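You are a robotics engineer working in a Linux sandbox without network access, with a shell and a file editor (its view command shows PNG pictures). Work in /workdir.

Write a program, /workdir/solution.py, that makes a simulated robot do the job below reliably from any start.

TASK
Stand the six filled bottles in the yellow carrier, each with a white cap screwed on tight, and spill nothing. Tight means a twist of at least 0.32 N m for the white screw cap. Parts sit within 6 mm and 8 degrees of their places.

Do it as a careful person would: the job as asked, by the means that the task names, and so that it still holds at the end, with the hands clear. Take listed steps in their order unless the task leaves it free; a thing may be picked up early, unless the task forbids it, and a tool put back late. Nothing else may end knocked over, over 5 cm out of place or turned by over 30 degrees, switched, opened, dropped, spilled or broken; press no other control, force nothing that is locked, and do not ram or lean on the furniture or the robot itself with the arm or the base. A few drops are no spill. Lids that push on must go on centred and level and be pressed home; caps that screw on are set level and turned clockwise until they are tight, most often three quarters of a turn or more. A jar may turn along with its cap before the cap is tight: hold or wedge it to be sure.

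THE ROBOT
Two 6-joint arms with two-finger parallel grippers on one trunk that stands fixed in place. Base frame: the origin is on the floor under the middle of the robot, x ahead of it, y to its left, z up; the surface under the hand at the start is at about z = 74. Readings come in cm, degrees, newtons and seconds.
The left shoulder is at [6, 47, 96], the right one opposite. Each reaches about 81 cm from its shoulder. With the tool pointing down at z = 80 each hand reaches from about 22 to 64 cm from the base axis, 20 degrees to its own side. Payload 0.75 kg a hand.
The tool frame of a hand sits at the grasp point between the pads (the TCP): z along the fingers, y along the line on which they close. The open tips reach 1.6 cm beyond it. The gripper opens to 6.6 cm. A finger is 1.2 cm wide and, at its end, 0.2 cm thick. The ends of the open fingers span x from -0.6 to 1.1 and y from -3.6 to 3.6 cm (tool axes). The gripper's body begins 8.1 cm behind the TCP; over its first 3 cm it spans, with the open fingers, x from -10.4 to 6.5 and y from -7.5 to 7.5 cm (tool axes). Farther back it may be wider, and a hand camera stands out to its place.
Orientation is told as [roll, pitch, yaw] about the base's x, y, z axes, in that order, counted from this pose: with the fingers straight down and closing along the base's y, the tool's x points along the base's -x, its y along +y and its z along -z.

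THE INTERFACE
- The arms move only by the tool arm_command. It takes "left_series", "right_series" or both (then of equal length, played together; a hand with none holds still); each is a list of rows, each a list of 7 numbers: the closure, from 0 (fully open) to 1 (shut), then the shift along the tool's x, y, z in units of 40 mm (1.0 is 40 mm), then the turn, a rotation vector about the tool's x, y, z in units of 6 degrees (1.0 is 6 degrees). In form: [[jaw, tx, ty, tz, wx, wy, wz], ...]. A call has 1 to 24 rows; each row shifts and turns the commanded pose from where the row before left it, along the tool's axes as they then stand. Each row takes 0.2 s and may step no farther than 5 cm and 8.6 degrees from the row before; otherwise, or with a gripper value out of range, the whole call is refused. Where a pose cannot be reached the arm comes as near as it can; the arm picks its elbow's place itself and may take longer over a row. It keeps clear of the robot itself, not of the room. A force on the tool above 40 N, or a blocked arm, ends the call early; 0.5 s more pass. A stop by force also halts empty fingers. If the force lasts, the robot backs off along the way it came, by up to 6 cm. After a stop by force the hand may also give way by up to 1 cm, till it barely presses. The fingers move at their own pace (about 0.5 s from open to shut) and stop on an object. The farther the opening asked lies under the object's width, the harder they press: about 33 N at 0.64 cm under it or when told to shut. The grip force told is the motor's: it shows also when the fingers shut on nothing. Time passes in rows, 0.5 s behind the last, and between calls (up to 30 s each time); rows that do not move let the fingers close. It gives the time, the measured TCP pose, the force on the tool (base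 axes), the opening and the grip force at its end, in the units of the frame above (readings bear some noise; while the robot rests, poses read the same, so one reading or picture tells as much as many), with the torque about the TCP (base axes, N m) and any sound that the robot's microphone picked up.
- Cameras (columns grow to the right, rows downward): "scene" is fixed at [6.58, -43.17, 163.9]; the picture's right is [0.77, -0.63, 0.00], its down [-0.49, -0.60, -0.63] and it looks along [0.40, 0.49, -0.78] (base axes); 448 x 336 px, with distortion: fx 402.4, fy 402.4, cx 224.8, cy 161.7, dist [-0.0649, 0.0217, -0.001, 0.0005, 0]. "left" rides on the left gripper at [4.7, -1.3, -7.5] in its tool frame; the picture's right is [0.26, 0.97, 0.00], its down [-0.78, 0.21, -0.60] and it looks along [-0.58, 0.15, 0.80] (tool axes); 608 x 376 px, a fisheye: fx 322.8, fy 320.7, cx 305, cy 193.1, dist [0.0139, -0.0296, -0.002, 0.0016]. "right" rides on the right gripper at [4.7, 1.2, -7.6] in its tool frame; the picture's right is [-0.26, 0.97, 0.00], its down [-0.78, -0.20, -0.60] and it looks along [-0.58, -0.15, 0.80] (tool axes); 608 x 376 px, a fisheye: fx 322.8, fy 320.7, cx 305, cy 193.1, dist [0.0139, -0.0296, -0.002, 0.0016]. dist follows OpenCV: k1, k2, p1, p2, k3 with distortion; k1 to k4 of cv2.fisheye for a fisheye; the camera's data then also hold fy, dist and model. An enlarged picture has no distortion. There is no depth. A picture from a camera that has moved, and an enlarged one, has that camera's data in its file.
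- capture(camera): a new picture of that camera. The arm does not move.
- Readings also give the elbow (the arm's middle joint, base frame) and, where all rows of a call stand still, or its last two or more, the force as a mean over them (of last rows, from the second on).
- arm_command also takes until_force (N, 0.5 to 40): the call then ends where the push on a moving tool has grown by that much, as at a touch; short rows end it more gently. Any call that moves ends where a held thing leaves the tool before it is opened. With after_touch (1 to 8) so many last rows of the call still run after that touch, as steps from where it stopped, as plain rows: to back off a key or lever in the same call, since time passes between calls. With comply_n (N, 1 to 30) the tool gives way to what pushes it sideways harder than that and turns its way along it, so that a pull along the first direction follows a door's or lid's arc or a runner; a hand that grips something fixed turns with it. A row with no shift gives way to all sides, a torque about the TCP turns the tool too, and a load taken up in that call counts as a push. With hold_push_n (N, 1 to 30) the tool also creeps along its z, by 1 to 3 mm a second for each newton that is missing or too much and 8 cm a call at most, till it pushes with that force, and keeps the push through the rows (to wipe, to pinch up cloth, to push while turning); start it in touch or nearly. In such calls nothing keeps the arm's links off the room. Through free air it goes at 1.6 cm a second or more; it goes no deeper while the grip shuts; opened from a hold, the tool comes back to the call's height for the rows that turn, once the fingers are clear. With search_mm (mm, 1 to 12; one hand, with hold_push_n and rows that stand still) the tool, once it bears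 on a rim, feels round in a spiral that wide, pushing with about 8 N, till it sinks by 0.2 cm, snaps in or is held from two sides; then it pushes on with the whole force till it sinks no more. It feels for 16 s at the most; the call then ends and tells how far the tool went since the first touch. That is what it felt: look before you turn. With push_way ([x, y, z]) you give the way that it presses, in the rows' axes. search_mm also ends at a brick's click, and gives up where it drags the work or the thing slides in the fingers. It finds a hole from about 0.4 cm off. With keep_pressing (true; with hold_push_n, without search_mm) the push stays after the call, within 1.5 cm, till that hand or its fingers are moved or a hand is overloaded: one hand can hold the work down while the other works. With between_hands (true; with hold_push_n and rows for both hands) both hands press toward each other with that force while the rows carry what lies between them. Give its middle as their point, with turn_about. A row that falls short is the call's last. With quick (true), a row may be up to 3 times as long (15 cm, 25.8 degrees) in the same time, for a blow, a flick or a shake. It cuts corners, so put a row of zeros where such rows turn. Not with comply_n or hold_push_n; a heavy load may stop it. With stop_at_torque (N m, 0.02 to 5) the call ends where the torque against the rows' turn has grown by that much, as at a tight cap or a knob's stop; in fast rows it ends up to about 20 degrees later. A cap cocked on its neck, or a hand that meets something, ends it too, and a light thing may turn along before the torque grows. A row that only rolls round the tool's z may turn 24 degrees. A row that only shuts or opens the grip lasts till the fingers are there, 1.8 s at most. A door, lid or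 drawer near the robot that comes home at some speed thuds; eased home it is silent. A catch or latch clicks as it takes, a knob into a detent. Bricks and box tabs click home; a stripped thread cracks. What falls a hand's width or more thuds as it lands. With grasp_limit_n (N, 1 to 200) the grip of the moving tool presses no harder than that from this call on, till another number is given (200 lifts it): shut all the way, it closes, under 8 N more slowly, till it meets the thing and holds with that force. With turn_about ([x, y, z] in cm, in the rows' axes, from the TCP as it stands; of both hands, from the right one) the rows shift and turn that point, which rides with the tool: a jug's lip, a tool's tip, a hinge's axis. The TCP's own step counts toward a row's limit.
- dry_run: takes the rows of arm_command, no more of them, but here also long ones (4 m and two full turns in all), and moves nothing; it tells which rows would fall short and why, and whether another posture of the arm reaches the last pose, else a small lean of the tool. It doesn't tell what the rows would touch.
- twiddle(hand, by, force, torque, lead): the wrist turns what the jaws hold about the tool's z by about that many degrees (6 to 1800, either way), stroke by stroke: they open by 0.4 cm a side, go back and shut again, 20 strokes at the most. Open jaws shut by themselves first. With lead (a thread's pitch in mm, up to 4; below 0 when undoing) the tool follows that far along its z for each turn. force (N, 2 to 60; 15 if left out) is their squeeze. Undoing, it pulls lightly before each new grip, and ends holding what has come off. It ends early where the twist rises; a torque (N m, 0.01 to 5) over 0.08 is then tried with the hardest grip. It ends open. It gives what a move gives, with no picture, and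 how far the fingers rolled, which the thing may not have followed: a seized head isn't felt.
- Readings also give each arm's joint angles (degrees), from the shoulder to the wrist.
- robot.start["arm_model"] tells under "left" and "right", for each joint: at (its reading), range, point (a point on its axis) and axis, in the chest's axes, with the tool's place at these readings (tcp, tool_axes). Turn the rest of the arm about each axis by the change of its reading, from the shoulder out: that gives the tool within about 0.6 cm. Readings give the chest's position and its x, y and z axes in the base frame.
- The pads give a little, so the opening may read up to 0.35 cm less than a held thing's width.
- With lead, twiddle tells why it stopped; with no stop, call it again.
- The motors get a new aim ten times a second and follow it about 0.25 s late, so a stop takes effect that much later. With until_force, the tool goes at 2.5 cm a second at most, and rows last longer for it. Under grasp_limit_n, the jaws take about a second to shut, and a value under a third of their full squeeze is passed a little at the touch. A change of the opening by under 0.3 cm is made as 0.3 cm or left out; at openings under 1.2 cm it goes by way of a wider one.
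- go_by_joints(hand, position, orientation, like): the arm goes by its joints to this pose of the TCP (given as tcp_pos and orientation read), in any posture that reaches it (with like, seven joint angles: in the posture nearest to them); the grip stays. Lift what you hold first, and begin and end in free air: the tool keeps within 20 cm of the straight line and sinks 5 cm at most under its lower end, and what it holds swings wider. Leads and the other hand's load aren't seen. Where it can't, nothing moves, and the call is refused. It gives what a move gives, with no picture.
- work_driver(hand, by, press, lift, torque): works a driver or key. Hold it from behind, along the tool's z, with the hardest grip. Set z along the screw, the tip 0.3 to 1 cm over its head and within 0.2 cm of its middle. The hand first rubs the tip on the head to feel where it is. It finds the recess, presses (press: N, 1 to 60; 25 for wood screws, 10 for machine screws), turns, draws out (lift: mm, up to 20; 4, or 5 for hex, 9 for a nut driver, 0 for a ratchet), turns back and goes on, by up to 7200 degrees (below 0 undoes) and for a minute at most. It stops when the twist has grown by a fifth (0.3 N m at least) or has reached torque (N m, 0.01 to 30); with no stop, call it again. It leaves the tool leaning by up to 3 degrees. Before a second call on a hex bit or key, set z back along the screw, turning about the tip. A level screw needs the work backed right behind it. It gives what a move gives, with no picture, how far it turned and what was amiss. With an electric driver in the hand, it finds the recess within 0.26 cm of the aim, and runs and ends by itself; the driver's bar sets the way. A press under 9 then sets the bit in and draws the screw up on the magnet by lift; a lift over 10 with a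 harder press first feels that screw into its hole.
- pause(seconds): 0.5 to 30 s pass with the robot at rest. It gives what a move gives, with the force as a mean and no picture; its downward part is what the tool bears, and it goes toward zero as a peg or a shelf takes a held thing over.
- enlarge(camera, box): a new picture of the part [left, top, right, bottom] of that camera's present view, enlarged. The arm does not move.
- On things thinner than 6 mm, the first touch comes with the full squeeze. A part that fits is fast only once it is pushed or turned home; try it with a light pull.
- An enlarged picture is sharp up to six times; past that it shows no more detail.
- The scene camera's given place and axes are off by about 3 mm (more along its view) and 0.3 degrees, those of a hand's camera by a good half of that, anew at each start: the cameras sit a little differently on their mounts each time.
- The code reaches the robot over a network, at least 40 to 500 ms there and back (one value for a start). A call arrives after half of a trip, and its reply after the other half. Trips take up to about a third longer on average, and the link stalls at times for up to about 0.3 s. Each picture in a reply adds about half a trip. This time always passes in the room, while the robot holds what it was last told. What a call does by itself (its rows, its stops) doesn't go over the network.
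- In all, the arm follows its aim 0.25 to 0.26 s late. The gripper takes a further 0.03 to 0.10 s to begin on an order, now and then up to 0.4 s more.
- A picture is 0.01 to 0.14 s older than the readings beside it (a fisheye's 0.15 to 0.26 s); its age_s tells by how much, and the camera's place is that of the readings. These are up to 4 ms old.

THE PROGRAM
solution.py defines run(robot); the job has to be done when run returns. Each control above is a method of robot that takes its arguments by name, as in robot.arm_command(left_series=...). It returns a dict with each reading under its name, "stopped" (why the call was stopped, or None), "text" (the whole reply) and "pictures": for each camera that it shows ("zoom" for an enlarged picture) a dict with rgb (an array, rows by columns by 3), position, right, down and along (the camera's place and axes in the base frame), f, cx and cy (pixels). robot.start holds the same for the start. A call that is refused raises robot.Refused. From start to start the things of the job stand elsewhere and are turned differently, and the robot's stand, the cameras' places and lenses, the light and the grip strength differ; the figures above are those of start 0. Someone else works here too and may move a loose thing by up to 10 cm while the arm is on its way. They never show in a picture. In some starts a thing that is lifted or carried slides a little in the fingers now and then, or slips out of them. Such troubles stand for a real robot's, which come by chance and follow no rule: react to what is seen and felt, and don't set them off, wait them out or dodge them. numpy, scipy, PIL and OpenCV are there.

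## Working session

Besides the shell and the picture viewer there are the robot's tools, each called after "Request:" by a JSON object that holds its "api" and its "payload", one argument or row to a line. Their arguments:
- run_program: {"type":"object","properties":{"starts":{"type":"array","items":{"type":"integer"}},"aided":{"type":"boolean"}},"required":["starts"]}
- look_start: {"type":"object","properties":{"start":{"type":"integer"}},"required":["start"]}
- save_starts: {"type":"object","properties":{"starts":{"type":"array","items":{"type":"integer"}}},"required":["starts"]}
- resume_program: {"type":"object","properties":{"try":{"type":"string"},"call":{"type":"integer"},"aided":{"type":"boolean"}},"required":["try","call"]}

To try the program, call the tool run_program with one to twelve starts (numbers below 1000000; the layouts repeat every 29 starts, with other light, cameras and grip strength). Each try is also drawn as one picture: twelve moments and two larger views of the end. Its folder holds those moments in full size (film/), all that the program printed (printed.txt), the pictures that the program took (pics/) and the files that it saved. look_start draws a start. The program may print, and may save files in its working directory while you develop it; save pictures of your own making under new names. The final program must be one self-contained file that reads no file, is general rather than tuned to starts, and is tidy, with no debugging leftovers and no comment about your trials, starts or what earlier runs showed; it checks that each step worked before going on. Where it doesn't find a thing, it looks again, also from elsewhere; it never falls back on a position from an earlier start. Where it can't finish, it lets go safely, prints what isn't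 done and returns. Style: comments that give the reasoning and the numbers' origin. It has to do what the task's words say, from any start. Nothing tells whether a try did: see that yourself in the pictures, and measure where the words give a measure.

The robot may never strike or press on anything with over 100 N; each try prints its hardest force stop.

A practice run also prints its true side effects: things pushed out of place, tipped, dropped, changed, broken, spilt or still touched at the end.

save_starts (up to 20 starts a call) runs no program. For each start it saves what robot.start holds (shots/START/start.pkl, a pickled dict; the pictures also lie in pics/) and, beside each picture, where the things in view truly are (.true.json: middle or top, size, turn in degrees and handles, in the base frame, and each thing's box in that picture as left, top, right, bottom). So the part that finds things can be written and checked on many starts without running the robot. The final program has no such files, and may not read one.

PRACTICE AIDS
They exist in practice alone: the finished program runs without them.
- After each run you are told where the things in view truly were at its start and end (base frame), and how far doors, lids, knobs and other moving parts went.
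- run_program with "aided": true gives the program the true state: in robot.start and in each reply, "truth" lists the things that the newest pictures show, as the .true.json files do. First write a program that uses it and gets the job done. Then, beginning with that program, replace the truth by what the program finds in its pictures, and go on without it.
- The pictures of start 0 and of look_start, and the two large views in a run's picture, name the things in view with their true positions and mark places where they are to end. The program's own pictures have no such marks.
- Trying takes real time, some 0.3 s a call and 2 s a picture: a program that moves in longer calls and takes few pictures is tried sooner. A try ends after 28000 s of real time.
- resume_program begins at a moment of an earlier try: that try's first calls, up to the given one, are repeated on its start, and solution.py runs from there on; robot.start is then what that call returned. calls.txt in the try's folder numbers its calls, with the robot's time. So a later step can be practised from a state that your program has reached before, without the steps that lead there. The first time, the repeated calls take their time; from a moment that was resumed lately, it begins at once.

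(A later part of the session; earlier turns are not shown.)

```bash
cd /workdir; ls; ls dev dev/src; wc -l dev/src/*.py dev/z_dev.py; cat dev/src/a_*.py dev/src/b_*.py
```

```text
dev
pics
runs
shots
solution.py
start0
dev:
a.png
b.png
build.sh
cal0.py
cal_1.pkl
cal_10.pkl
cal_13.pkl
cal_2.pkl
cal_22.pkl
cal_3.pkl
cal_4.pkl
cal_7.pkl
cal_8.pkl
cals.py
core0.py
core1.py
d1.py
e0.py
e1.py
e2.py
e3.py
e4.py
e5.py
e6.py
gen1.py
k0.py
lg.py
lib0.py
m0.png
m1.png
m2.png
mk.sh
mont.py
p1.py
p2.py
p3.py
prof.npy
prog.py
sh.sh
src
src_v1
t1.py
t2.py
t3.py
t4.py
t5.py
t6.py
t7.py
t8.py
true0.pkl
true15.pkl
true18.pkl
true19.pkl
u1.py
v1.py
v2.py
v3.py
v4.py
x1.py
x2.py
x3.py
x4.py
x5.py
x6.py
x7.py
x8.py
z_dev.py

dev/src:
a_head.py
b_arm.py
c_vision.py
d_find.py
e_plan.py
f_job.py
   96 dev/src/a_head.py
  255 dev/src/b_arm.py
  336 dev/src/c_vision.py
   98 dev/src/d_find.py
  365 dev/src/e_plan.py
  529 dev/src/f_job.py
  119 dev/z_dev.py
 1798 total
"""Cap six filled bottles and stand them in the yellow carrier.

A cap can only be screwed on with the tool upright, and an upright tool does not reach as far as
the carrier. So each bottle is carried by its neck to a free spot in front of the carrier. There
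one hand holds its waist while the other screws a cap on, and then it is lifted into a cell.

The joint readings are off by several degrees, so both arms are first calibrated on pictures of
the carrier. Every step is planned from what the cameras show and is checked afterwards; after a
step that went wrong the table is surveyed anew and the job goes on from what is found.

Units: cm, degrees, newtons, in the base frame unless a comment says otherwise.
"""
from collections import namedtuple
from itertools import permutations, product

import cv2
import numpy as np
from scipy.interpolate import PchipInterpolator
from scipy.ndimage import map_coordinates
from scipy.sparse.csgraph import dijkstra
from scipy.spatial.transform import Rotation

X, Y, Z = np.eye(3)

# The things, as measured. Heights on a bottle count from its foot.
TABLE = 74.0
BOARD_SIZE = np.array([31.0, 62.0, 1.0])
BOARD_TOP = TABLE + BOARD_SIZE[2]
CARRIER_SIZE = np.array([14.9, 22.2, 9.2])
CELL_PITCH = 7.3
CELL_FLOOR = 0.5
BOTTLE_HEIGHT = 23.4
BOTTLE_RADIUS = 3.25
WAIST_HEIGHT = 13.8
CAP_RADIUS = 1.53
CAP_HEIGHT = 1.35
CAP_RISE = 0.35         # of a tight cap's top over the mouth


class Trouble(Exception):
    """A step did not work out, or cannot be done as things stand."""


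# ---------------------------------------------------------------------------------- geometry

def turn(axis, degrees):
    """Rotation matrices about the x, y or z axis (0, 1, 2)."""
    angle = np.radians(degrees)
    i, j = (axis + 1) % 3, (axis + 2) % 3
    matrix = np.zeros(np.shape(angle) + (3, 3))
    matrix[..., axis, axis] = 1
    matrix[..., i, i] = matrix[..., j, j] = np.cos(angle)
    matrix[..., j, i] = np.sin(angle)
    matrix[..., i, j] = -np.sin(angle)
    return matrix


def rotation(vector):
    return Rotation.from_rotvec(vector, degrees=True).as_matrix()


def rotation_vector(matrix):
    return Rotation.from_matrix(matrix).as_rotvec(degrees=True)


def inverse(matrix):
    return np.swapaxes(matrix, -1, -2)


def length(vectors):
    return np.linalg.norm(vectors, axis=-1)


def unit(vectors):
    return vectors / np.maximum(length(vectors), 1e-9)[..., None]


def bearing(vector):
    return np.degrees(np.arctan2(vector[..., 1], vector[..., 0]))


def between(start, end, steps):
    """Evenly spaced values from one step after start up to end."""
    start, end = np.asarray(start, float), np.asarray(end, float)
    return start + np.multiply.outer(np.arange(1, steps + 1) / steps, end - start)


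def grid(*ranges):
    return np.stack(np.meshgrid(*ranges, indexing='ij'), -1).reshape(-1, len(ranges))


def tool_axes(azimuth, dip=90.0):
    """The tool pointing along azimuth and dip below the level, its fingers closing level."""
    return turn(2, azimuth) @ turn(1, 90.0 + np.asarray(dip))


# -------------------------------------------------------------------------------------- arms

# Links and joint ranges as in robot.start["arm_model"], without its third joint, which is fixed.
SHOULDER = np.array([6.0, 47.0, 0.0])
UPPER_ARM = np.array([5.955, 0.0, 30.0])
FOREARM = 30.0
HAND = 19.97
JOINT_LOW = np.array([-175.0, -104, 2, -175, -105, -175])
JOINT_HIGH = np.array([175.0, 70, 178, 175, 126, 175])
FULL_GAP = 6.6
# Raised and off to the arm's own side, where it is out of the other arm's way.
PARKED = np.array([15.0, -25, 85, 0, 100, 15])

# A joint rests short of its command by its friction, on the side it came from, and sags under
# the arm's weight (degrees, from commands against readings).
FRICTION = np.array([0.14, 0.66, 0.28, 0.12, 0.13, 0.12])
SAG = np.array([0.0, 0.9, 0.3, 0.0, 0.0, 0.0])
# A full bottle adds about 1.2 degrees to the sag. Leaning farther out than LIFTING_LIMIT, the
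# shoulder still bears that load but is too weak to lift it, however far its command runs ahead.
MOST_LEAD = 2.0
LIFTING_LIMIT = 26.0

# What the calibration may correct: six joint zeros, the shoulder's place, the camera's place and
# its turn. The spreads follow the errors that the robot's description admits to.
CALIBRATION_SPREAD = np.array([2.0, 1.5, 1.5, 4, 3, 3] + [0.7] * 3 + [0.18] * 3 + [0.2] * 3)


def camera_pose(picture):
    left, _, right = np.linalg.svd(np.array([picture[k] for k in ('right', 'down', 'along')], float).T)
    return np.array(picture['position'], float), left @ right


def usable(joints):
    """Inside the joint ranges, and neither stretched out nor with the wrist near straight."""
    low = np.maximum(JOINT_LOW + 4, [-180, -180, 24, -180, 16, -180])
    return ((joints > low) & (joints < JOINT_HIGH - 4)).all(-1)


class Link:
    """The robot's controls, and the newest of its readings."""

    def __init__(self, robot):
        self.robot, self.readings = robot, dict(robot.start)

    def call(self, control, **arguments):
        try:
            reply = getattr(self.robot, control)(**arguments)
        except self.robot.Refused as refusal:
            raise Trouble(f'{control} was refused: {refusal}') from None
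        self.readings.update(reply)
        return reply


class Arm:
    """Kinematics and motion of one arm. Joints are always given as the motors read them."""

    def __init__(self, link, name):
        self.link, self.name = link, name
        self.sign = 1 if name == 'right' else -1
        self.shoulder = np.array(link.readings['chest position']) + SHOULDER * [1, -self.sign, 1]
        self.calibration = np.zeros(15)
        self.jaw = 0.0
        self.came_from = np.zeros(6)
        self.command = None     # the joints last commanded, kept track of while there is a load
        position, axes = self.told_pose()
        eye, eye_axes = camera_pose(link.readings['pictures'][name])
        self.eye, self.eye_axes = axes.T @ (eye - position), axes.T @ eye_axes

    def chain(self, joints, true=True):
        """TCP, tool axes, elbow and wrist: where they truly are, or where the robot believes."""
        q = joints + true * self.calibration[:6]
        axes = turn(2, self.sign * q[..., 0]) @ turn(1, q[..., 1])
        elbow = self.shoulder + true * self.calibration[6:9] + axes @ UPPER_ARM
        axes = axes @ turn(1, q[..., 2])
        wrist = elbow + FOREARM * axes[..., 2]
        axes = axes @ turn(2, self.sign * q[..., 3]) @ turn(1, q[..., 4]) @ turn(2, self.sign * q[..., 5])
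        return wrist + HAND * axes[..., 2], axes, elbow, wrist

    def solve(self, position, axes, true=True):
        """The joints for a tool pose, elbow up and wrist bent forward; NaN if out of reach."""
        wrist = position - HAND * axes[..., 2] - self.shoulder - true * self.calibration[6:9]
        upper, crank = length(UPPER_ARM), np.arctan2(UPPER_ARM[0], UPPER_ARM[2])
        with np.errstate(invalid='ignore'):
            bend = np.arccos((length(wrist) ** 2 - upper ** 2 - FOREARM ** 2) / (2 * upper * FOREARM))
        q2 = np.degrees(np.arctan2(length(wrist[..., :2]), wrist[..., 2]) - crank
                        - np.arctan2(FOREARM * np.sin(bend), upper + FOREARM * np.cos(bend)))
        q3 = np.degrees(bend + crank)
        rest = inverse(turn(2, bearing(wrist)) @ turn(1, q2 + q3)) @ axes
        q5 = np.degrees(np.arccos(np.clip(rest[..., 2, 2], -1, 1)))
        q4, q6 = bearing(rest[..., 2]), bearing(rest[..., 2, :] * [-1, 1, 1])
        joints = np.stack([self.sign * bearing(wrist), q2, q3, self.sign * q4, q5, self.sign * q6], -1)
        return joints - true * self.calibration[:6]

    def camera(self, joints):
        position, axes = self.chain(joints)[:2]
        return (position + axes @ (self.eye + self.calibration[9:12]),
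                axes @ rotation(self.calibration[12:]) @ self.eye_axes)

    def aimed_at(self, eye, target, roll=0.0):
        """The joints that put the camera at eye with target in the gap between the open fingers."""
        along = unit(np.asarray(target, float) - eye)
        right = unit(np.cross(Z, along))
        # That gap lies 11 degrees above the middle of the picture; a held cap fills it up to 17.
        axes = np.stack([right, np.cross(along, right), along], -1) @ turn(2, roll)
        axes = axes @ turn(0, -25.0 if self.holding else -11.0) @ self.eye_axes.T
        return self.solve(eye - axes @ self.eye, axes)

    def reading(self, what):
        return np.array(self.link.readings[f'{self.name}_{what}'], float)

    def told_pose(self):
        axes = Rotation.from_euler('xyz', self.reading('orientation'), degrees=True).as_matrix()
        return self.reading('tcp_pos'), axes @ np.diag([-1.0, 1, -1])

    @property
    def joints(self):
        """The pose is told more finely than the joints are, so they are worked out from it."""
        coarse = np.delete(self.reading('joint angles'), 2)
        fine = self.solve(*self.told_pose(), true=False)
        return fine if np.abs(fine - coarse).max() < 0.5 else coarse

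    @property
    def gap(self):
        return float(self.reading('finger_gap'))

    @property
    def holding(self):
        return self.jaw == 1 and self.gap > 2

    def pose(self):
        return self.chain(self.joints)[:2]

    def send(self, rows, **options):
        """Play rows (without the jaw) and tell why they were stopped, if they were."""
        self.command = None
        for first in range(0, len(rows), 24):
            series = [[self.jaw] + [float(v) for v in row] for row in rows[first:first + 24]]
            stopped = self.link.call('arm_command', **{self.name + '_series': series}, **options)['stopped']
            if stopped:
                return stopped
        return None

    def follow(self, path):
        """Go through these joints, one row each, starting from where the arm has really got to.

        Whatever lead the command has over the arm now is carried along, which makes up for loads.
        A joint that turns back must first cross its friction band, which is added here.
        """
        goal = self.joints
        unloaded = goal + self.came_from * FRICTION - SAG
        commands = [unloaded if self.command is None else self.command]
        lead = np.clip(commands[0] - unloaded, -MOST_LEAD, MOST_LEAD)
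        for joints in path:
            moves = np.abs(joints - goal) > 0.04
            self.came_from = np.where(moves, np.sign(joints - goal), self.came_from)
            goal = np.where(moves, joints, goal)
            commands.append(goal + self.came_from * FRICTION - SAG + lead)
        position, axes = self.chain(np.array(commands), true=False)[:2]
        shifts = np.einsum('nji,nj->ni', axes[:-1], np.diff(position, axis=0))
        turns = rotation_vector(inverse(axes[:-1]) @ axes[1:])
        rows = []
        for shift, spin in zip(shifts, turns):
            parts = int(max(length(shift) / 4.8, length(spin) / 8.4)) + 1   # a row's limits
            rows += [np.r_[shift / 4, spin / 6] / parts] * parts
        stopped = self.send(rows)
        if stopped:
            raise Trouble(f'the {self.name} arm was stopped: {stopped}')
        if self.holding:
            self.command = commands[-1]

    def glide(self, *stations, step=4.0):
        """Go from station to station by the joints, at most step cm or twice as many degrees a row."""
        path, start = [], self.joints
        for joints in stations:
            position, axes = self.chain(np.vstack([start, between(start, joints, 12)]))[:2]
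            turns = length(rotation_vector(inverse(axes[:-1]) @ axes[1:]))
            far = max(12 * length(np.diff(position, axis=0)).max(), 6 * turns.max(), np.abs(joints - start).max() / 3)
            if far > 0.1:
                path += [*between(start, joints, int(far / step) + 1), joints]   # a rest keeps the corner
            start = joints
        if path:
            self.follow(path)

    def straight(self, position, axes, step):
        """The joints along a straight line from here to a tool pose, step cm apart."""
        here, here_axes = self.pose()
        spin = rotation_vector(here_axes.T @ axes)
        steps = int(max(length(position - here), length(spin) / 3) / step) + 1
        path = self.solve(between(here, position, steps), here_axes @ rotation(between(0 * spin, spin, steps)))
        if not ((path > JOINT_LOW) & (path < JOINT_HIGH)).all():
            raise Trouble(f'the {self.name} arm does not reach {np.round(position, 1)}')
        return path

    def line(self, position, axes, step=1.5):
        self.follow(self.straight(position, axes, step))

    def settle(self, position, axes, across=0.15, upward=0.2, point=(0, 0, 0)):
        """Correct the pose until point (tool frame) is that near to where it belongs."""
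        for _ in range(6):
            here, here_axes = self.pose()
            error = here - position + (here_axes - axes) @ point
            tilt = length(rotation_vector(here_axes @ axes.T))
            if length(error[:2]) < across and abs(error[2]) < upward and tilt < 0.9:
                return
            self.line(position, axes)

    def rest(self, rows=1, **options):
        self.send(np.zeros((rows, 6)), **options)

    def open(self, gap=FULL_GAP):
        self.jaw = 1 - gap / FULL_GAP
        self.rest()

    def shut(self, force):
        self.jaw = 1.0
        self.rest(2, grasp_limit_n=force)


def box_points(low, high, spacing=1.8):
    """Points on the faces of a box."""
    points = grid(*[np.linspace(a, b, int((b - a) / spacing) + 2) for a, b in zip(low, high)])
    return points[(np.isclose(points, low) | np.isclose(points, high)).any(1)]


# The hand in the tool frame, from the robot's description and from pictures of it.
# A finger's sections: z, its extent in x, and how thick it is.
FINGER_SECTIONS = np.array([(1.6, -0.4, 0.85, 0.25), (0.8, -0.6, 1.0, 0.5), (0, -0.8, 1.1, 0.8),
                            (-1, -1.3, 1.4, 1.3), (-2, -1.8, 1.8, 1.8), (-3.2, -2.3, 2.3, 2.2),
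                            (-4.5, -2.8, 2.8, 2.5), (-6, -2.8, 2.8, 2.5), (-7.5, -2.8, 2.8, 2.5)])
HAND_BODY = np.vstack([box_points((-3.2, -7.5, -10.3), (3.2, 7.5, -8.1), 2.3),      # rail
                       box_points((-11.2, -2.3, -14.3), (-3.3, 2.3, -10.0), 2.4),   # motor
                       box_points((4.5, -2.6, -9.5), (6.7, 2.6, -7.3), 2.3)])       # camera
LINK_RADIUS = 4.5


def finger_points(gap, side):
    return np.array([[(x, side * (gap / 2 + y), z) for x in (low, (low + high) / 2, high) for y in (0, thick)]
                     for z, low, high, thick in FINGER_SECTIONS])


def body(arm, joints, gap):
    """Hand and forearm as balls: their middles and radii. The fingers' points come first."""
    position, axes, elbow, wrist = arm.chain(joints)
    hand = np.vstack([finger_points(gap, -1).reshape(-1, 3), finger_points(gap, 1).reshape(-1, 3), HAND_BODY])
    links = np.concatenate([between(position - 11 * axes[..., 2], wrist, 3), between(wrist, elbow, 7)])
    return (np.concatenate([position[..., None, :] + hand @ inverse(axes), np.moveaxis(links, 0, -2)], -2),
            np.r_[np.zeros(len(hand)), np.full(len(links), LINK_RADIUS)])


def room_between(arm, joints, other):
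    """How far an arm stays, at all of these joints, from the other arm as that stands now."""
    (points, radii), (others, other_radii) = body(arm, joints, arm.gap), body(other, other.joints, other.gap)
    return (length(points[..., None, :] - others) - radii[:, None] - other_radii).min()
```

```bash
cd /workdir; cat dev/src/c_*.py
```

```text
# ------------------------------------------------------------------------------------ seeing

RING = turn(2, np.arange(0, 360, 4.0))[:, :, 0]


class View:
    """A hand camera's picture. Its pose follows the arm's calibration as that is refined."""

    def __init__(self, arm, picture):
        self.arm, self.picture = arm, picture
        eye, eye_axes = camera_pose(picture)
        axes = eye_axes @ arm.eye_axes.T
        self.joints = arm.solve(eye - axes @ arm.eye, axes, true=False)
        self.update()

        rgb = cv2.GaussianBlur(picture['rgb'].astype(np.float32), (0, 0), 0.8)
        top, bottom = rgb.max(2), rgb.min(2)
        grey = rgb[(top - bottom < 0.3 * top) & (top > 40) & (top < 235)]
        # Most of the room is grey, which gives the colour cast and the exposure: grey becomes 1.
        r, g, b = cv2.split(rgb / (grey.mean(0) if len(grey) else np.float32(128)))
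        self.layers = {
            'blue': b - r,
            'not blue': r - b,
            'yellow': (r + g) / 2 - b,
            'white': np.minimum(r, b),
            'dark': -g,
            'is blue': ((b - r > 0.15 * (b + r) + 0.03) & (g - r > 0.3 * (b - r))).astype(np.float32),
            'is yellow': ((b < 0.42 * r) & (g > 0.6 * r) & (g < 0.98 * r) & (r > 0.25)).astype(np.float32),
        }
        self.hidden = np.zeros(r.shape, np.uint8)

    def hide_hands(self, other):
        """Leave out what the fingers, a cap between them and the other arm cover."""
        arm = self.arm
        parts = [np.vstack(pair) for side in (-1, 1) for finger in [finger_points(arm.gap, side)]
                 for pair in zip(finger[:-1], finger[1:])]
        if arm.holding:
            parts.append(np.vstack([1.7 * RING + z * Z for z in (0.3, 2.0)]))
        for part in parts:
            pixels = self.pixels((part - arm.eye) @ arm.eye_axes).astype(np.int32)
            cv2.fillConvexPoly(self.hidden, cv2.convexHull(pixels), 1)
        self.hidden = cv2.dilate(self.hidden, np.ones((9, 9), np.uint8))
        points, radii = body(other, other.joints, other.gap)
        sizes = self.picture['f'] * np.maximum(radii, 1.7) / length(points - self.eye)
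        for pixel, size in zip(self.project(points).astype(int), sizes.astype(int)):
            cv2.circle(self.hidden, pixel.tolist(), int(size), 1, -1)

    def update(self):
        self.eye, self.axes = self.arm.camera(self.joints)

    def pixels(self, points):
        """Pixels of points in the camera's frame, by OpenCV's fisheye model."""
        picture = self.picture
        off_axis = np.maximum(length(points[..., :2]), 1e-9)
        angle = np.minimum(np.arctan2(off_axis, points[..., 2]), 1.5)
        radius = angle * np.polyval(list(picture['dist'][::-1]) + [1], angle ** 2)
        return (points[..., :2] * (radius / off_axis)[..., None] * [picture['f'], picture['fy']]
                + [picture['cx'], picture['cy']])

    def project(self, points):
        return self.pixels((points - self.eye) @ self.axes)

    def sample(self, layer, pixels):
        """A layer's values; NaN outside the picture and behind the fingers."""
        where = [pixels[..., 1], pixels[..., 0]]
        values = map_coordinates(self.layers[layer], where, order=1, cval=np.nan)
        return np.where(map_coordinates(self.hidden, where, order=0, cval=1), np.nan, values)


def mean_seen(values, axis=-1):
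    """The mean of the values that are not NaN, and the share of those."""
    seen = np.isfinite(values)
    return np.where(seen, values, 0).sum(axis) / np.maximum(seen.sum(axis), 1), seen.mean(axis)


class Box:
    """An upright box with its origin in the middle of its underside."""

    def __init__(self, size, layer, contrast, corner):
        self.corners = grid([-0.5, 0.5], [-0.5, 0.5], [0, 1]) * size
        self.layer, self.contrast, self.corner = layer, contrast, corner

    def outline(self, eye):
        """Points on the outline seen from eye, and outward normals (all in the box's frame)."""
        middle = self.corners.mean(0)
        rays = self.corners - eye
        along = unit(middle - eye)
        across = unit(np.cross(along, X + 0.3 * Y))
        flat = np.c_[rays @ across, rays @ np.cross(along, across)] / (rays @ along)[:, None]
        hull = self.corners[cv2.convexHull(flat.astype(np.float32), returnPoints=False)[:, 0]]
        points, normals = [], []
        for a, b in zip(hull, np.roll(hull, -1, 0)):
            normal = unit(np.cross(b - a, a - eye))
            for distance in np.arange(self.corner, length(b - a) - self.corner, 0.5):
                points.append(a + distance * unit(b - a))
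                normals.append(normal * np.sign(normal @ (a - middle)))
        return np.array(points), np.array(normals)


class Round:
    """A body of revolution about z, given by its (radius, height) profile from the bottom up."""

    def __init__(self, profile, layer, contrast):
        self.profile, self.layer, self.contrast = profile, layer, contrast
        step = np.diff(profile, axis=0)
        slope = np.degrees(np.arctan2(-step[:, 0], step[:, 1]))   # of the normal, above the level
        rings = []
        for i, (a, b) in enumerate(zip(profile[:-1], profile[1:])):
            rings += [(*point, slope[i]) for point in between(a, b, int(length(b - a) / 0.25) + 1)]
            if i + 1 < len(slope):                                # a fan of normals at each corner
                rings += [(*b, s) for s in np.arange(slope[i] + 4, slope[i + 1], 4)]
        rings = np.array([ring for ring in rings if abs(ring[2]) < 89])
        spin = turn(2, np.arange(0, 360, 4.0))
        tilt = np.radians(rings[:, 2])
        self.points = inverse(spin @ np.array([rings[:, 0], 0 * tilt, rings[:, 1]])).reshape(-1, 3)
        self.normals = inverse(spin @ np.array([np.cos(tilt), 0 * tilt, np.sin(tilt)])).reshape(-1, 3)

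    def outline(self, eye):
        """The points where rays from eye graze the body and meet no other part of it."""
        grazing = np.abs((unit(self.points - eye) * self.normals).sum(1)) < 0.04
        points, normals = self.points[grazing], self.normals[grazing]
        rays = points - eye
        share = (self.profile[:, 1] - eye[2]) / np.where(np.abs(rays[:, 2:]) < 1e-6, 1e-6, rays[:, 2:])
        passes = length(eye[:2] + share[..., None] * rays[:, None, :2]) - self.profile[:, 0]
        free = passes.min(1) > -0.03
        return points[free], normals[free]


class Bore:
    """The hole in an open neck, with the origin at the mouth. Through it the blue wall is not seen."""
    layer, contrast = 'not blue', 0.1
    radius, depth = 1.05, 2.4

    def outline(self, eye):
        """The part of either end's rim that shows through the other end."""
        normals, heights = np.vstack([RING, RING]), np.repeat([0, -self.depth], len(RING))
        points = self.radius * normals + heights[:, None] * Z
        crossing = eye + (points - eye) * ((heights[::-1] - eye[2]) / (heights - eye[2]))[:, None]
        shows = length(crossing[:, :2]) < self.radius
        return points[shows], normals[shows]


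def bottle_profile():
    """The bottle's outline as measured in side views, with the origin at its mouth."""
    height, radius = np.array([(0, 2.3), (0.3, 2.9), (1.1, 3.24), (8.5, 3.24), (10.5, 3.1), (12, 2.8),
                               (13.6, 2.6), (15.2, 2.8), (17.7, 3.2), (19.2, 2.95), (20.3, 2.3),
                               (21.3, 1.35)]).T
    heights = np.linspace(0, height[-1], 72)
    body = np.c_[PchipInterpolator(height, radius)(heights), heights]
    neck = [(1.33, 21.78), (1.6, 21.8), (1.6, 21.96), (1.35, 21.98), (1.35, 23.2), (1.28, BOTTLE_HEIGHT),
            (0, BOTTLE_HEIGHT)]
    return np.vstack([(0, 0), body, neck]) - [0, BOTTLE_HEIGHT]


def cap_profile(low, high):
    return np.array([(0, low), (CAP_RADIUS, low), (CAP_RADIUS, high), (0, high)])


# Each shape names the layer in which it stands out, and the least step there that is its edge.
CARRIER = Box(CARRIER_SIZE, 'yellow', 0.08, corner=0.5)
BOARD = Box(BOARD_SIZE, 'dark', 0.08, corner=2.5)
BOTTLE = Round(bottle_profile(), 'blue', 0.06)
CAPPED_BOTTLE = Round(bottle_profile()[:-4], 'blue', 0.06)
BORE = Bore()
# A cap's side may be lit or in shade, so only its top is used; the origin is the top's middle.
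CAP = Round(cap_profile(-0.04, 0), 'white', 0.1)
SCREWED_CAP = Round(cap_profile(CAP_RISE - 0.04, CAP_RISE), 'white', 0.1)   # from the mouth
HELD_CAP = Round(cap_profile(-CAP_HEIGHT, 0), 'white', 0.06)


def upright(position):
    return np.r_[position, 0, 0, 0]


def placed(pose, points):
    """Points of a thing in the base frame; a pose is a position and a rotation vector."""
    return pose[:3] + points @ rotation(pose[3:]).T


def outline_in(view, shape, pose):
    """A thing's outline in a picture: its points about 3 pixels apart, their pixels and normals."""
    points, normals = shape.outline((view.eye - pose[:3]) @ rotation(pose[3:]))
    pixels = view.project(placed(pose, points))
    keep = np.unique((pixels // 3).astype(int) @ [1, 10000], return_index=True)[1]
    outward = unit(view.project(placed(pose, points[keep] + 0.01 * normals[keep])) - pixels[keep])
    return points[keep], pixels[keep], outward


class Edges:
    """The edges that a picture shows within reach pixels of a thing's expected outline."""

    def __init__(self, view, shape, pose, reach):
        self.view, self.pose = view, pose
        points, pixels, outward = outline_in(view, shape, pose)
        offsets = np.arange(-reach - 1.5, reach + 1.6, 0.5)
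        profile = view.sample(shape.layer, pixels[:, None] + outward[:, None] * offsets[:, None])
        self.visible = np.isfinite(profile[:, len(offsets) // 2]).sum()
        steps, offsets = np.nan_to_num(profile[:, :-4] - profile[:, 4:]), offsets[2:-2]
        best = 1 + (steps * (1 - 0.3 * (offsets / reach) ** 2))[:, 1:-1].argmax(1)
        before, peak, after = (steps[np.arange(len(best)), best + i] for i in (-1, 0, 1))
        found = (peak > shape.contrast) & (peak > np.maximum(before, after)) & (before * after != 0)
        offset = offsets[best] + 0.25 * (before - after) / np.minimum(before - 2 * peak + after, -1e-6)
        self.points, self.outward = points[found], outward[found]
        self.pixels = (pixels + outward * offset[:, None])[found]

    def misses(self):
        return ((self.view.project(placed(self.pose, self.points)) - self.pixels) * self.outward).sum(1)

    def support(self):
        """The share of the visible outline that has an edge within a pixel or half a millimetre."""
        pixel_size = length(self.pose[:3] - self.view.eye) / self.view.picture['f']
        return (np.abs(self.misses()) < max(1.0, 0.07 / pixel_size)).sum() / max(self.visible, 25)


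def adjust(unknowns, misses, scale):
    """Gauss-Newton steps, in place, that heed misses the less the farther they lie beyond scale.

    unknowns lists (values, expected values, spreads); a spread of 0 keeps that value as it is.
    """
    free = [(values, i, expected[i], spread[i]) for values, expected, spread in unknowns
            for i in np.flatnonzero(spread)]
    now, slopes = misses(), []
    for values, i, _, _ in free:
        values[i] += 1e-3
        slopes.append((misses() - now) / 1e-3)
        values[i] -= 1e-3
    slopes = np.array(slopes)
    firmness = np.array([spread ** -2.0 for _, _, _, spread in free])
    strayed = np.array([values[i] - expected for values, i, expected, _ in free])
    step = np.zeros(len(free))
    for _ in range(8):
        weighted = slopes / (1 + ((now + step @ slopes) / scale) ** 2) / max(scale, 1.0) ** 2
        step = np.linalg.solve(weighted @ slopes.T + np.diag(firmness), -weighted @ now - firmness * strayed)
    for (values, i, _, _), change in zip(free, step):
        values[i] += change


def fit(views, shapes, expected, spread, reaches=(8, 5, 3, 2.5)):
    """The pose at which a thing's outlines lie on the pictures' edges, and each view's support."""
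    pose = np.array(expected, float)
    for reach in reaches:
        edges = [Edges(view, shape, pose, reach) for view in views for shape in shapes]
        adjust([(pose, expected, np.array(spread))], lambda: np.concatenate([e.misses() for e in edges]),
               max(0.5, reach / 4))
    return pose, np.array([e.support() for e in edges]).reshape(len(views), -1).mean(1)


def best_fit(views, shapes, guesses, spread, reaches=(8, 5, 3, 2.5)):
    """The best of the fits from several guesses; the first stands unless another is clearly better."""
    fits = [fit(views, shapes, guess, spread, reaches) for guess in guesses]
    return max(fits, key=lambda found: found[1].mean() + 0.08 * (found is fits[0]))


def peaks(places, scores, least, apart, most=None):
    """The best-scoring places, no two of them nearer than apart."""
    found = []
    for place in np.array(places)[np.argsort(-np.array(scores))][:np.sum(np.greater(scores, least))]:
        if len(found) == most:
            break
        if all(length(place[:2] - other[:2]) > apart for other in found):
            found.append(place)
    return found


def search(views, shape, layer, poses, depth, most=1):
    """Of many level poses, those where layer most often steps down across the outline (2 depth wide)."""
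    scores = np.zeros(len(poses))
    for view, yaw in product(views, np.unique(poses[:, 5])):
        chosen, axes = poses[:, 5] == yaw, turn(2, yaw)
        points, normals = shape.outline((view.eye - poses[:, :3].mean(0)) @ axes)
        every = slice(None, None, len(points) // 50 + 1)
        inside, outside = (view.sample(layer, view.project(
            poses[chosen, None, :3] + (points + side * depth * normals)[every] @ axes.T)) for side in (-1, 1))
        scores[chosen] += np.clip(np.nan_to_num(inside - outside), -0.15, 0.15).mean(1)
    return peaks(poses, scores, -np.inf, 2.0, most)


def poses_around(pose, reach, step, yaws=(0,)):
    shifts = np.arange(-reach, reach + step / 2, step)
    return pose + grid(shifts, shifts, [0], [0], [0], yaws)


def spot_carrier(views):
    """Roughly where the carrier is: the place whose surroundings are yellow in most pictures."""
    places = grid(np.arange(25, 71, 1.5), np.arange(-40, 41, 1.5), [BOARD_TOP])
    inside = grid([-5, 0, 5], [-8, -4, 0, 4, 8], [3, 7])
    score = sum(np.nan_to_num(view.sample('is yellow', view.project(places[:, None] + inside))).mean(1)
                for view in views)
    if score.max() < 0.4:
        return None
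    return np.r_[places[score > 0.9 * score.max()].mean(0), 0, 0, 0]


def carrier_shift(view, carrier):
    """By how many pixels the carrier stands off its expected place in a picture."""
    shape = np.zeros(view.hidden.shape, np.uint8)
    cv2.fillConvexPoly(shape, cv2.convexHull(outline_in(view, CARRIER, carrier)[1].astype(np.int32)), 1)
    pattern = 2.0 * shape - cv2.dilate(shape, np.ones((15, 15), np.uint8))
    reach = 90                              # 16 degrees: twice the readings' worst error
    match = cv2.matchTemplate(np.pad(view.layers['is yellow'], reach), pattern.astype(np.float32), cv2.TM_CCORR)
    return np.array(cv2.minMaxLoc(match)[3]) - reach


def calibrate(arms, views, carrier):
    """Fit both arms' errors, the carrier's pose and the board's to all pictures at once."""
    def renewed(misses):
        for view in views:
            view.update()
        return np.concatenate([miss() for miss in misses])

    def refine(things, reaches):
        for reach in reaches:
            edges = [Edges(view, shape, pose, reach) for view in views for shape, pose in things]
            adjust(errors + [(pose, pose.copy(), level) for _, pose in things],
                   lambda: renewed([e.misses for e in edges]), max(0.4, reach / 5))
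            renewed([list])
        return np.array([e.support() for e in edges]).reshape(len(views), -1)

    errors = [(arm.calibration, np.zeros(15), CALIBRATION_SPREAD) for arm in arms]
    level = np.array([10.0, 10, 0, 0, 0, 10])
    middle = CARRIER_SIZE * Z / 2
    for scale in (25, 10, 5):
        seen = [view.project(carrier[:3] + middle) + carrier_shift(view, carrier) for view in views]
        adjust(errors + [(carrier, carrier.copy(), level)], lambda: renewed(
            [lambda: np.ravel([v.project(carrier[:3] + middle) - s for v, s in zip(views, seen)])]), scale)
        renewed([list])
        carrier = search(views, CARRIER, 'is yellow', poses_around(
            carrier * [1, 1, 1, 1, 1, 0], 2, 1, np.arange(-90, 90, 7.5)), 1.0)[0]
    refine([(CARRIER, carrier)], (16, 11, 7, 4))
    boards = search(views[::2], BOARD, 'dark', poses_around(
        upright([*carrier[:2], TABLE]), 18, 1.5, np.arange(-21, 22, 3)), 1.2, most=8)
    board = best_fit(views, [BOARD], boards, level, (12, 7, 4, 2.5))[0]
    support = refine([(CARRIER, carrier), (BOARD, board)], (3, 2.5))
    return carrier, board, support[:, 0]
```

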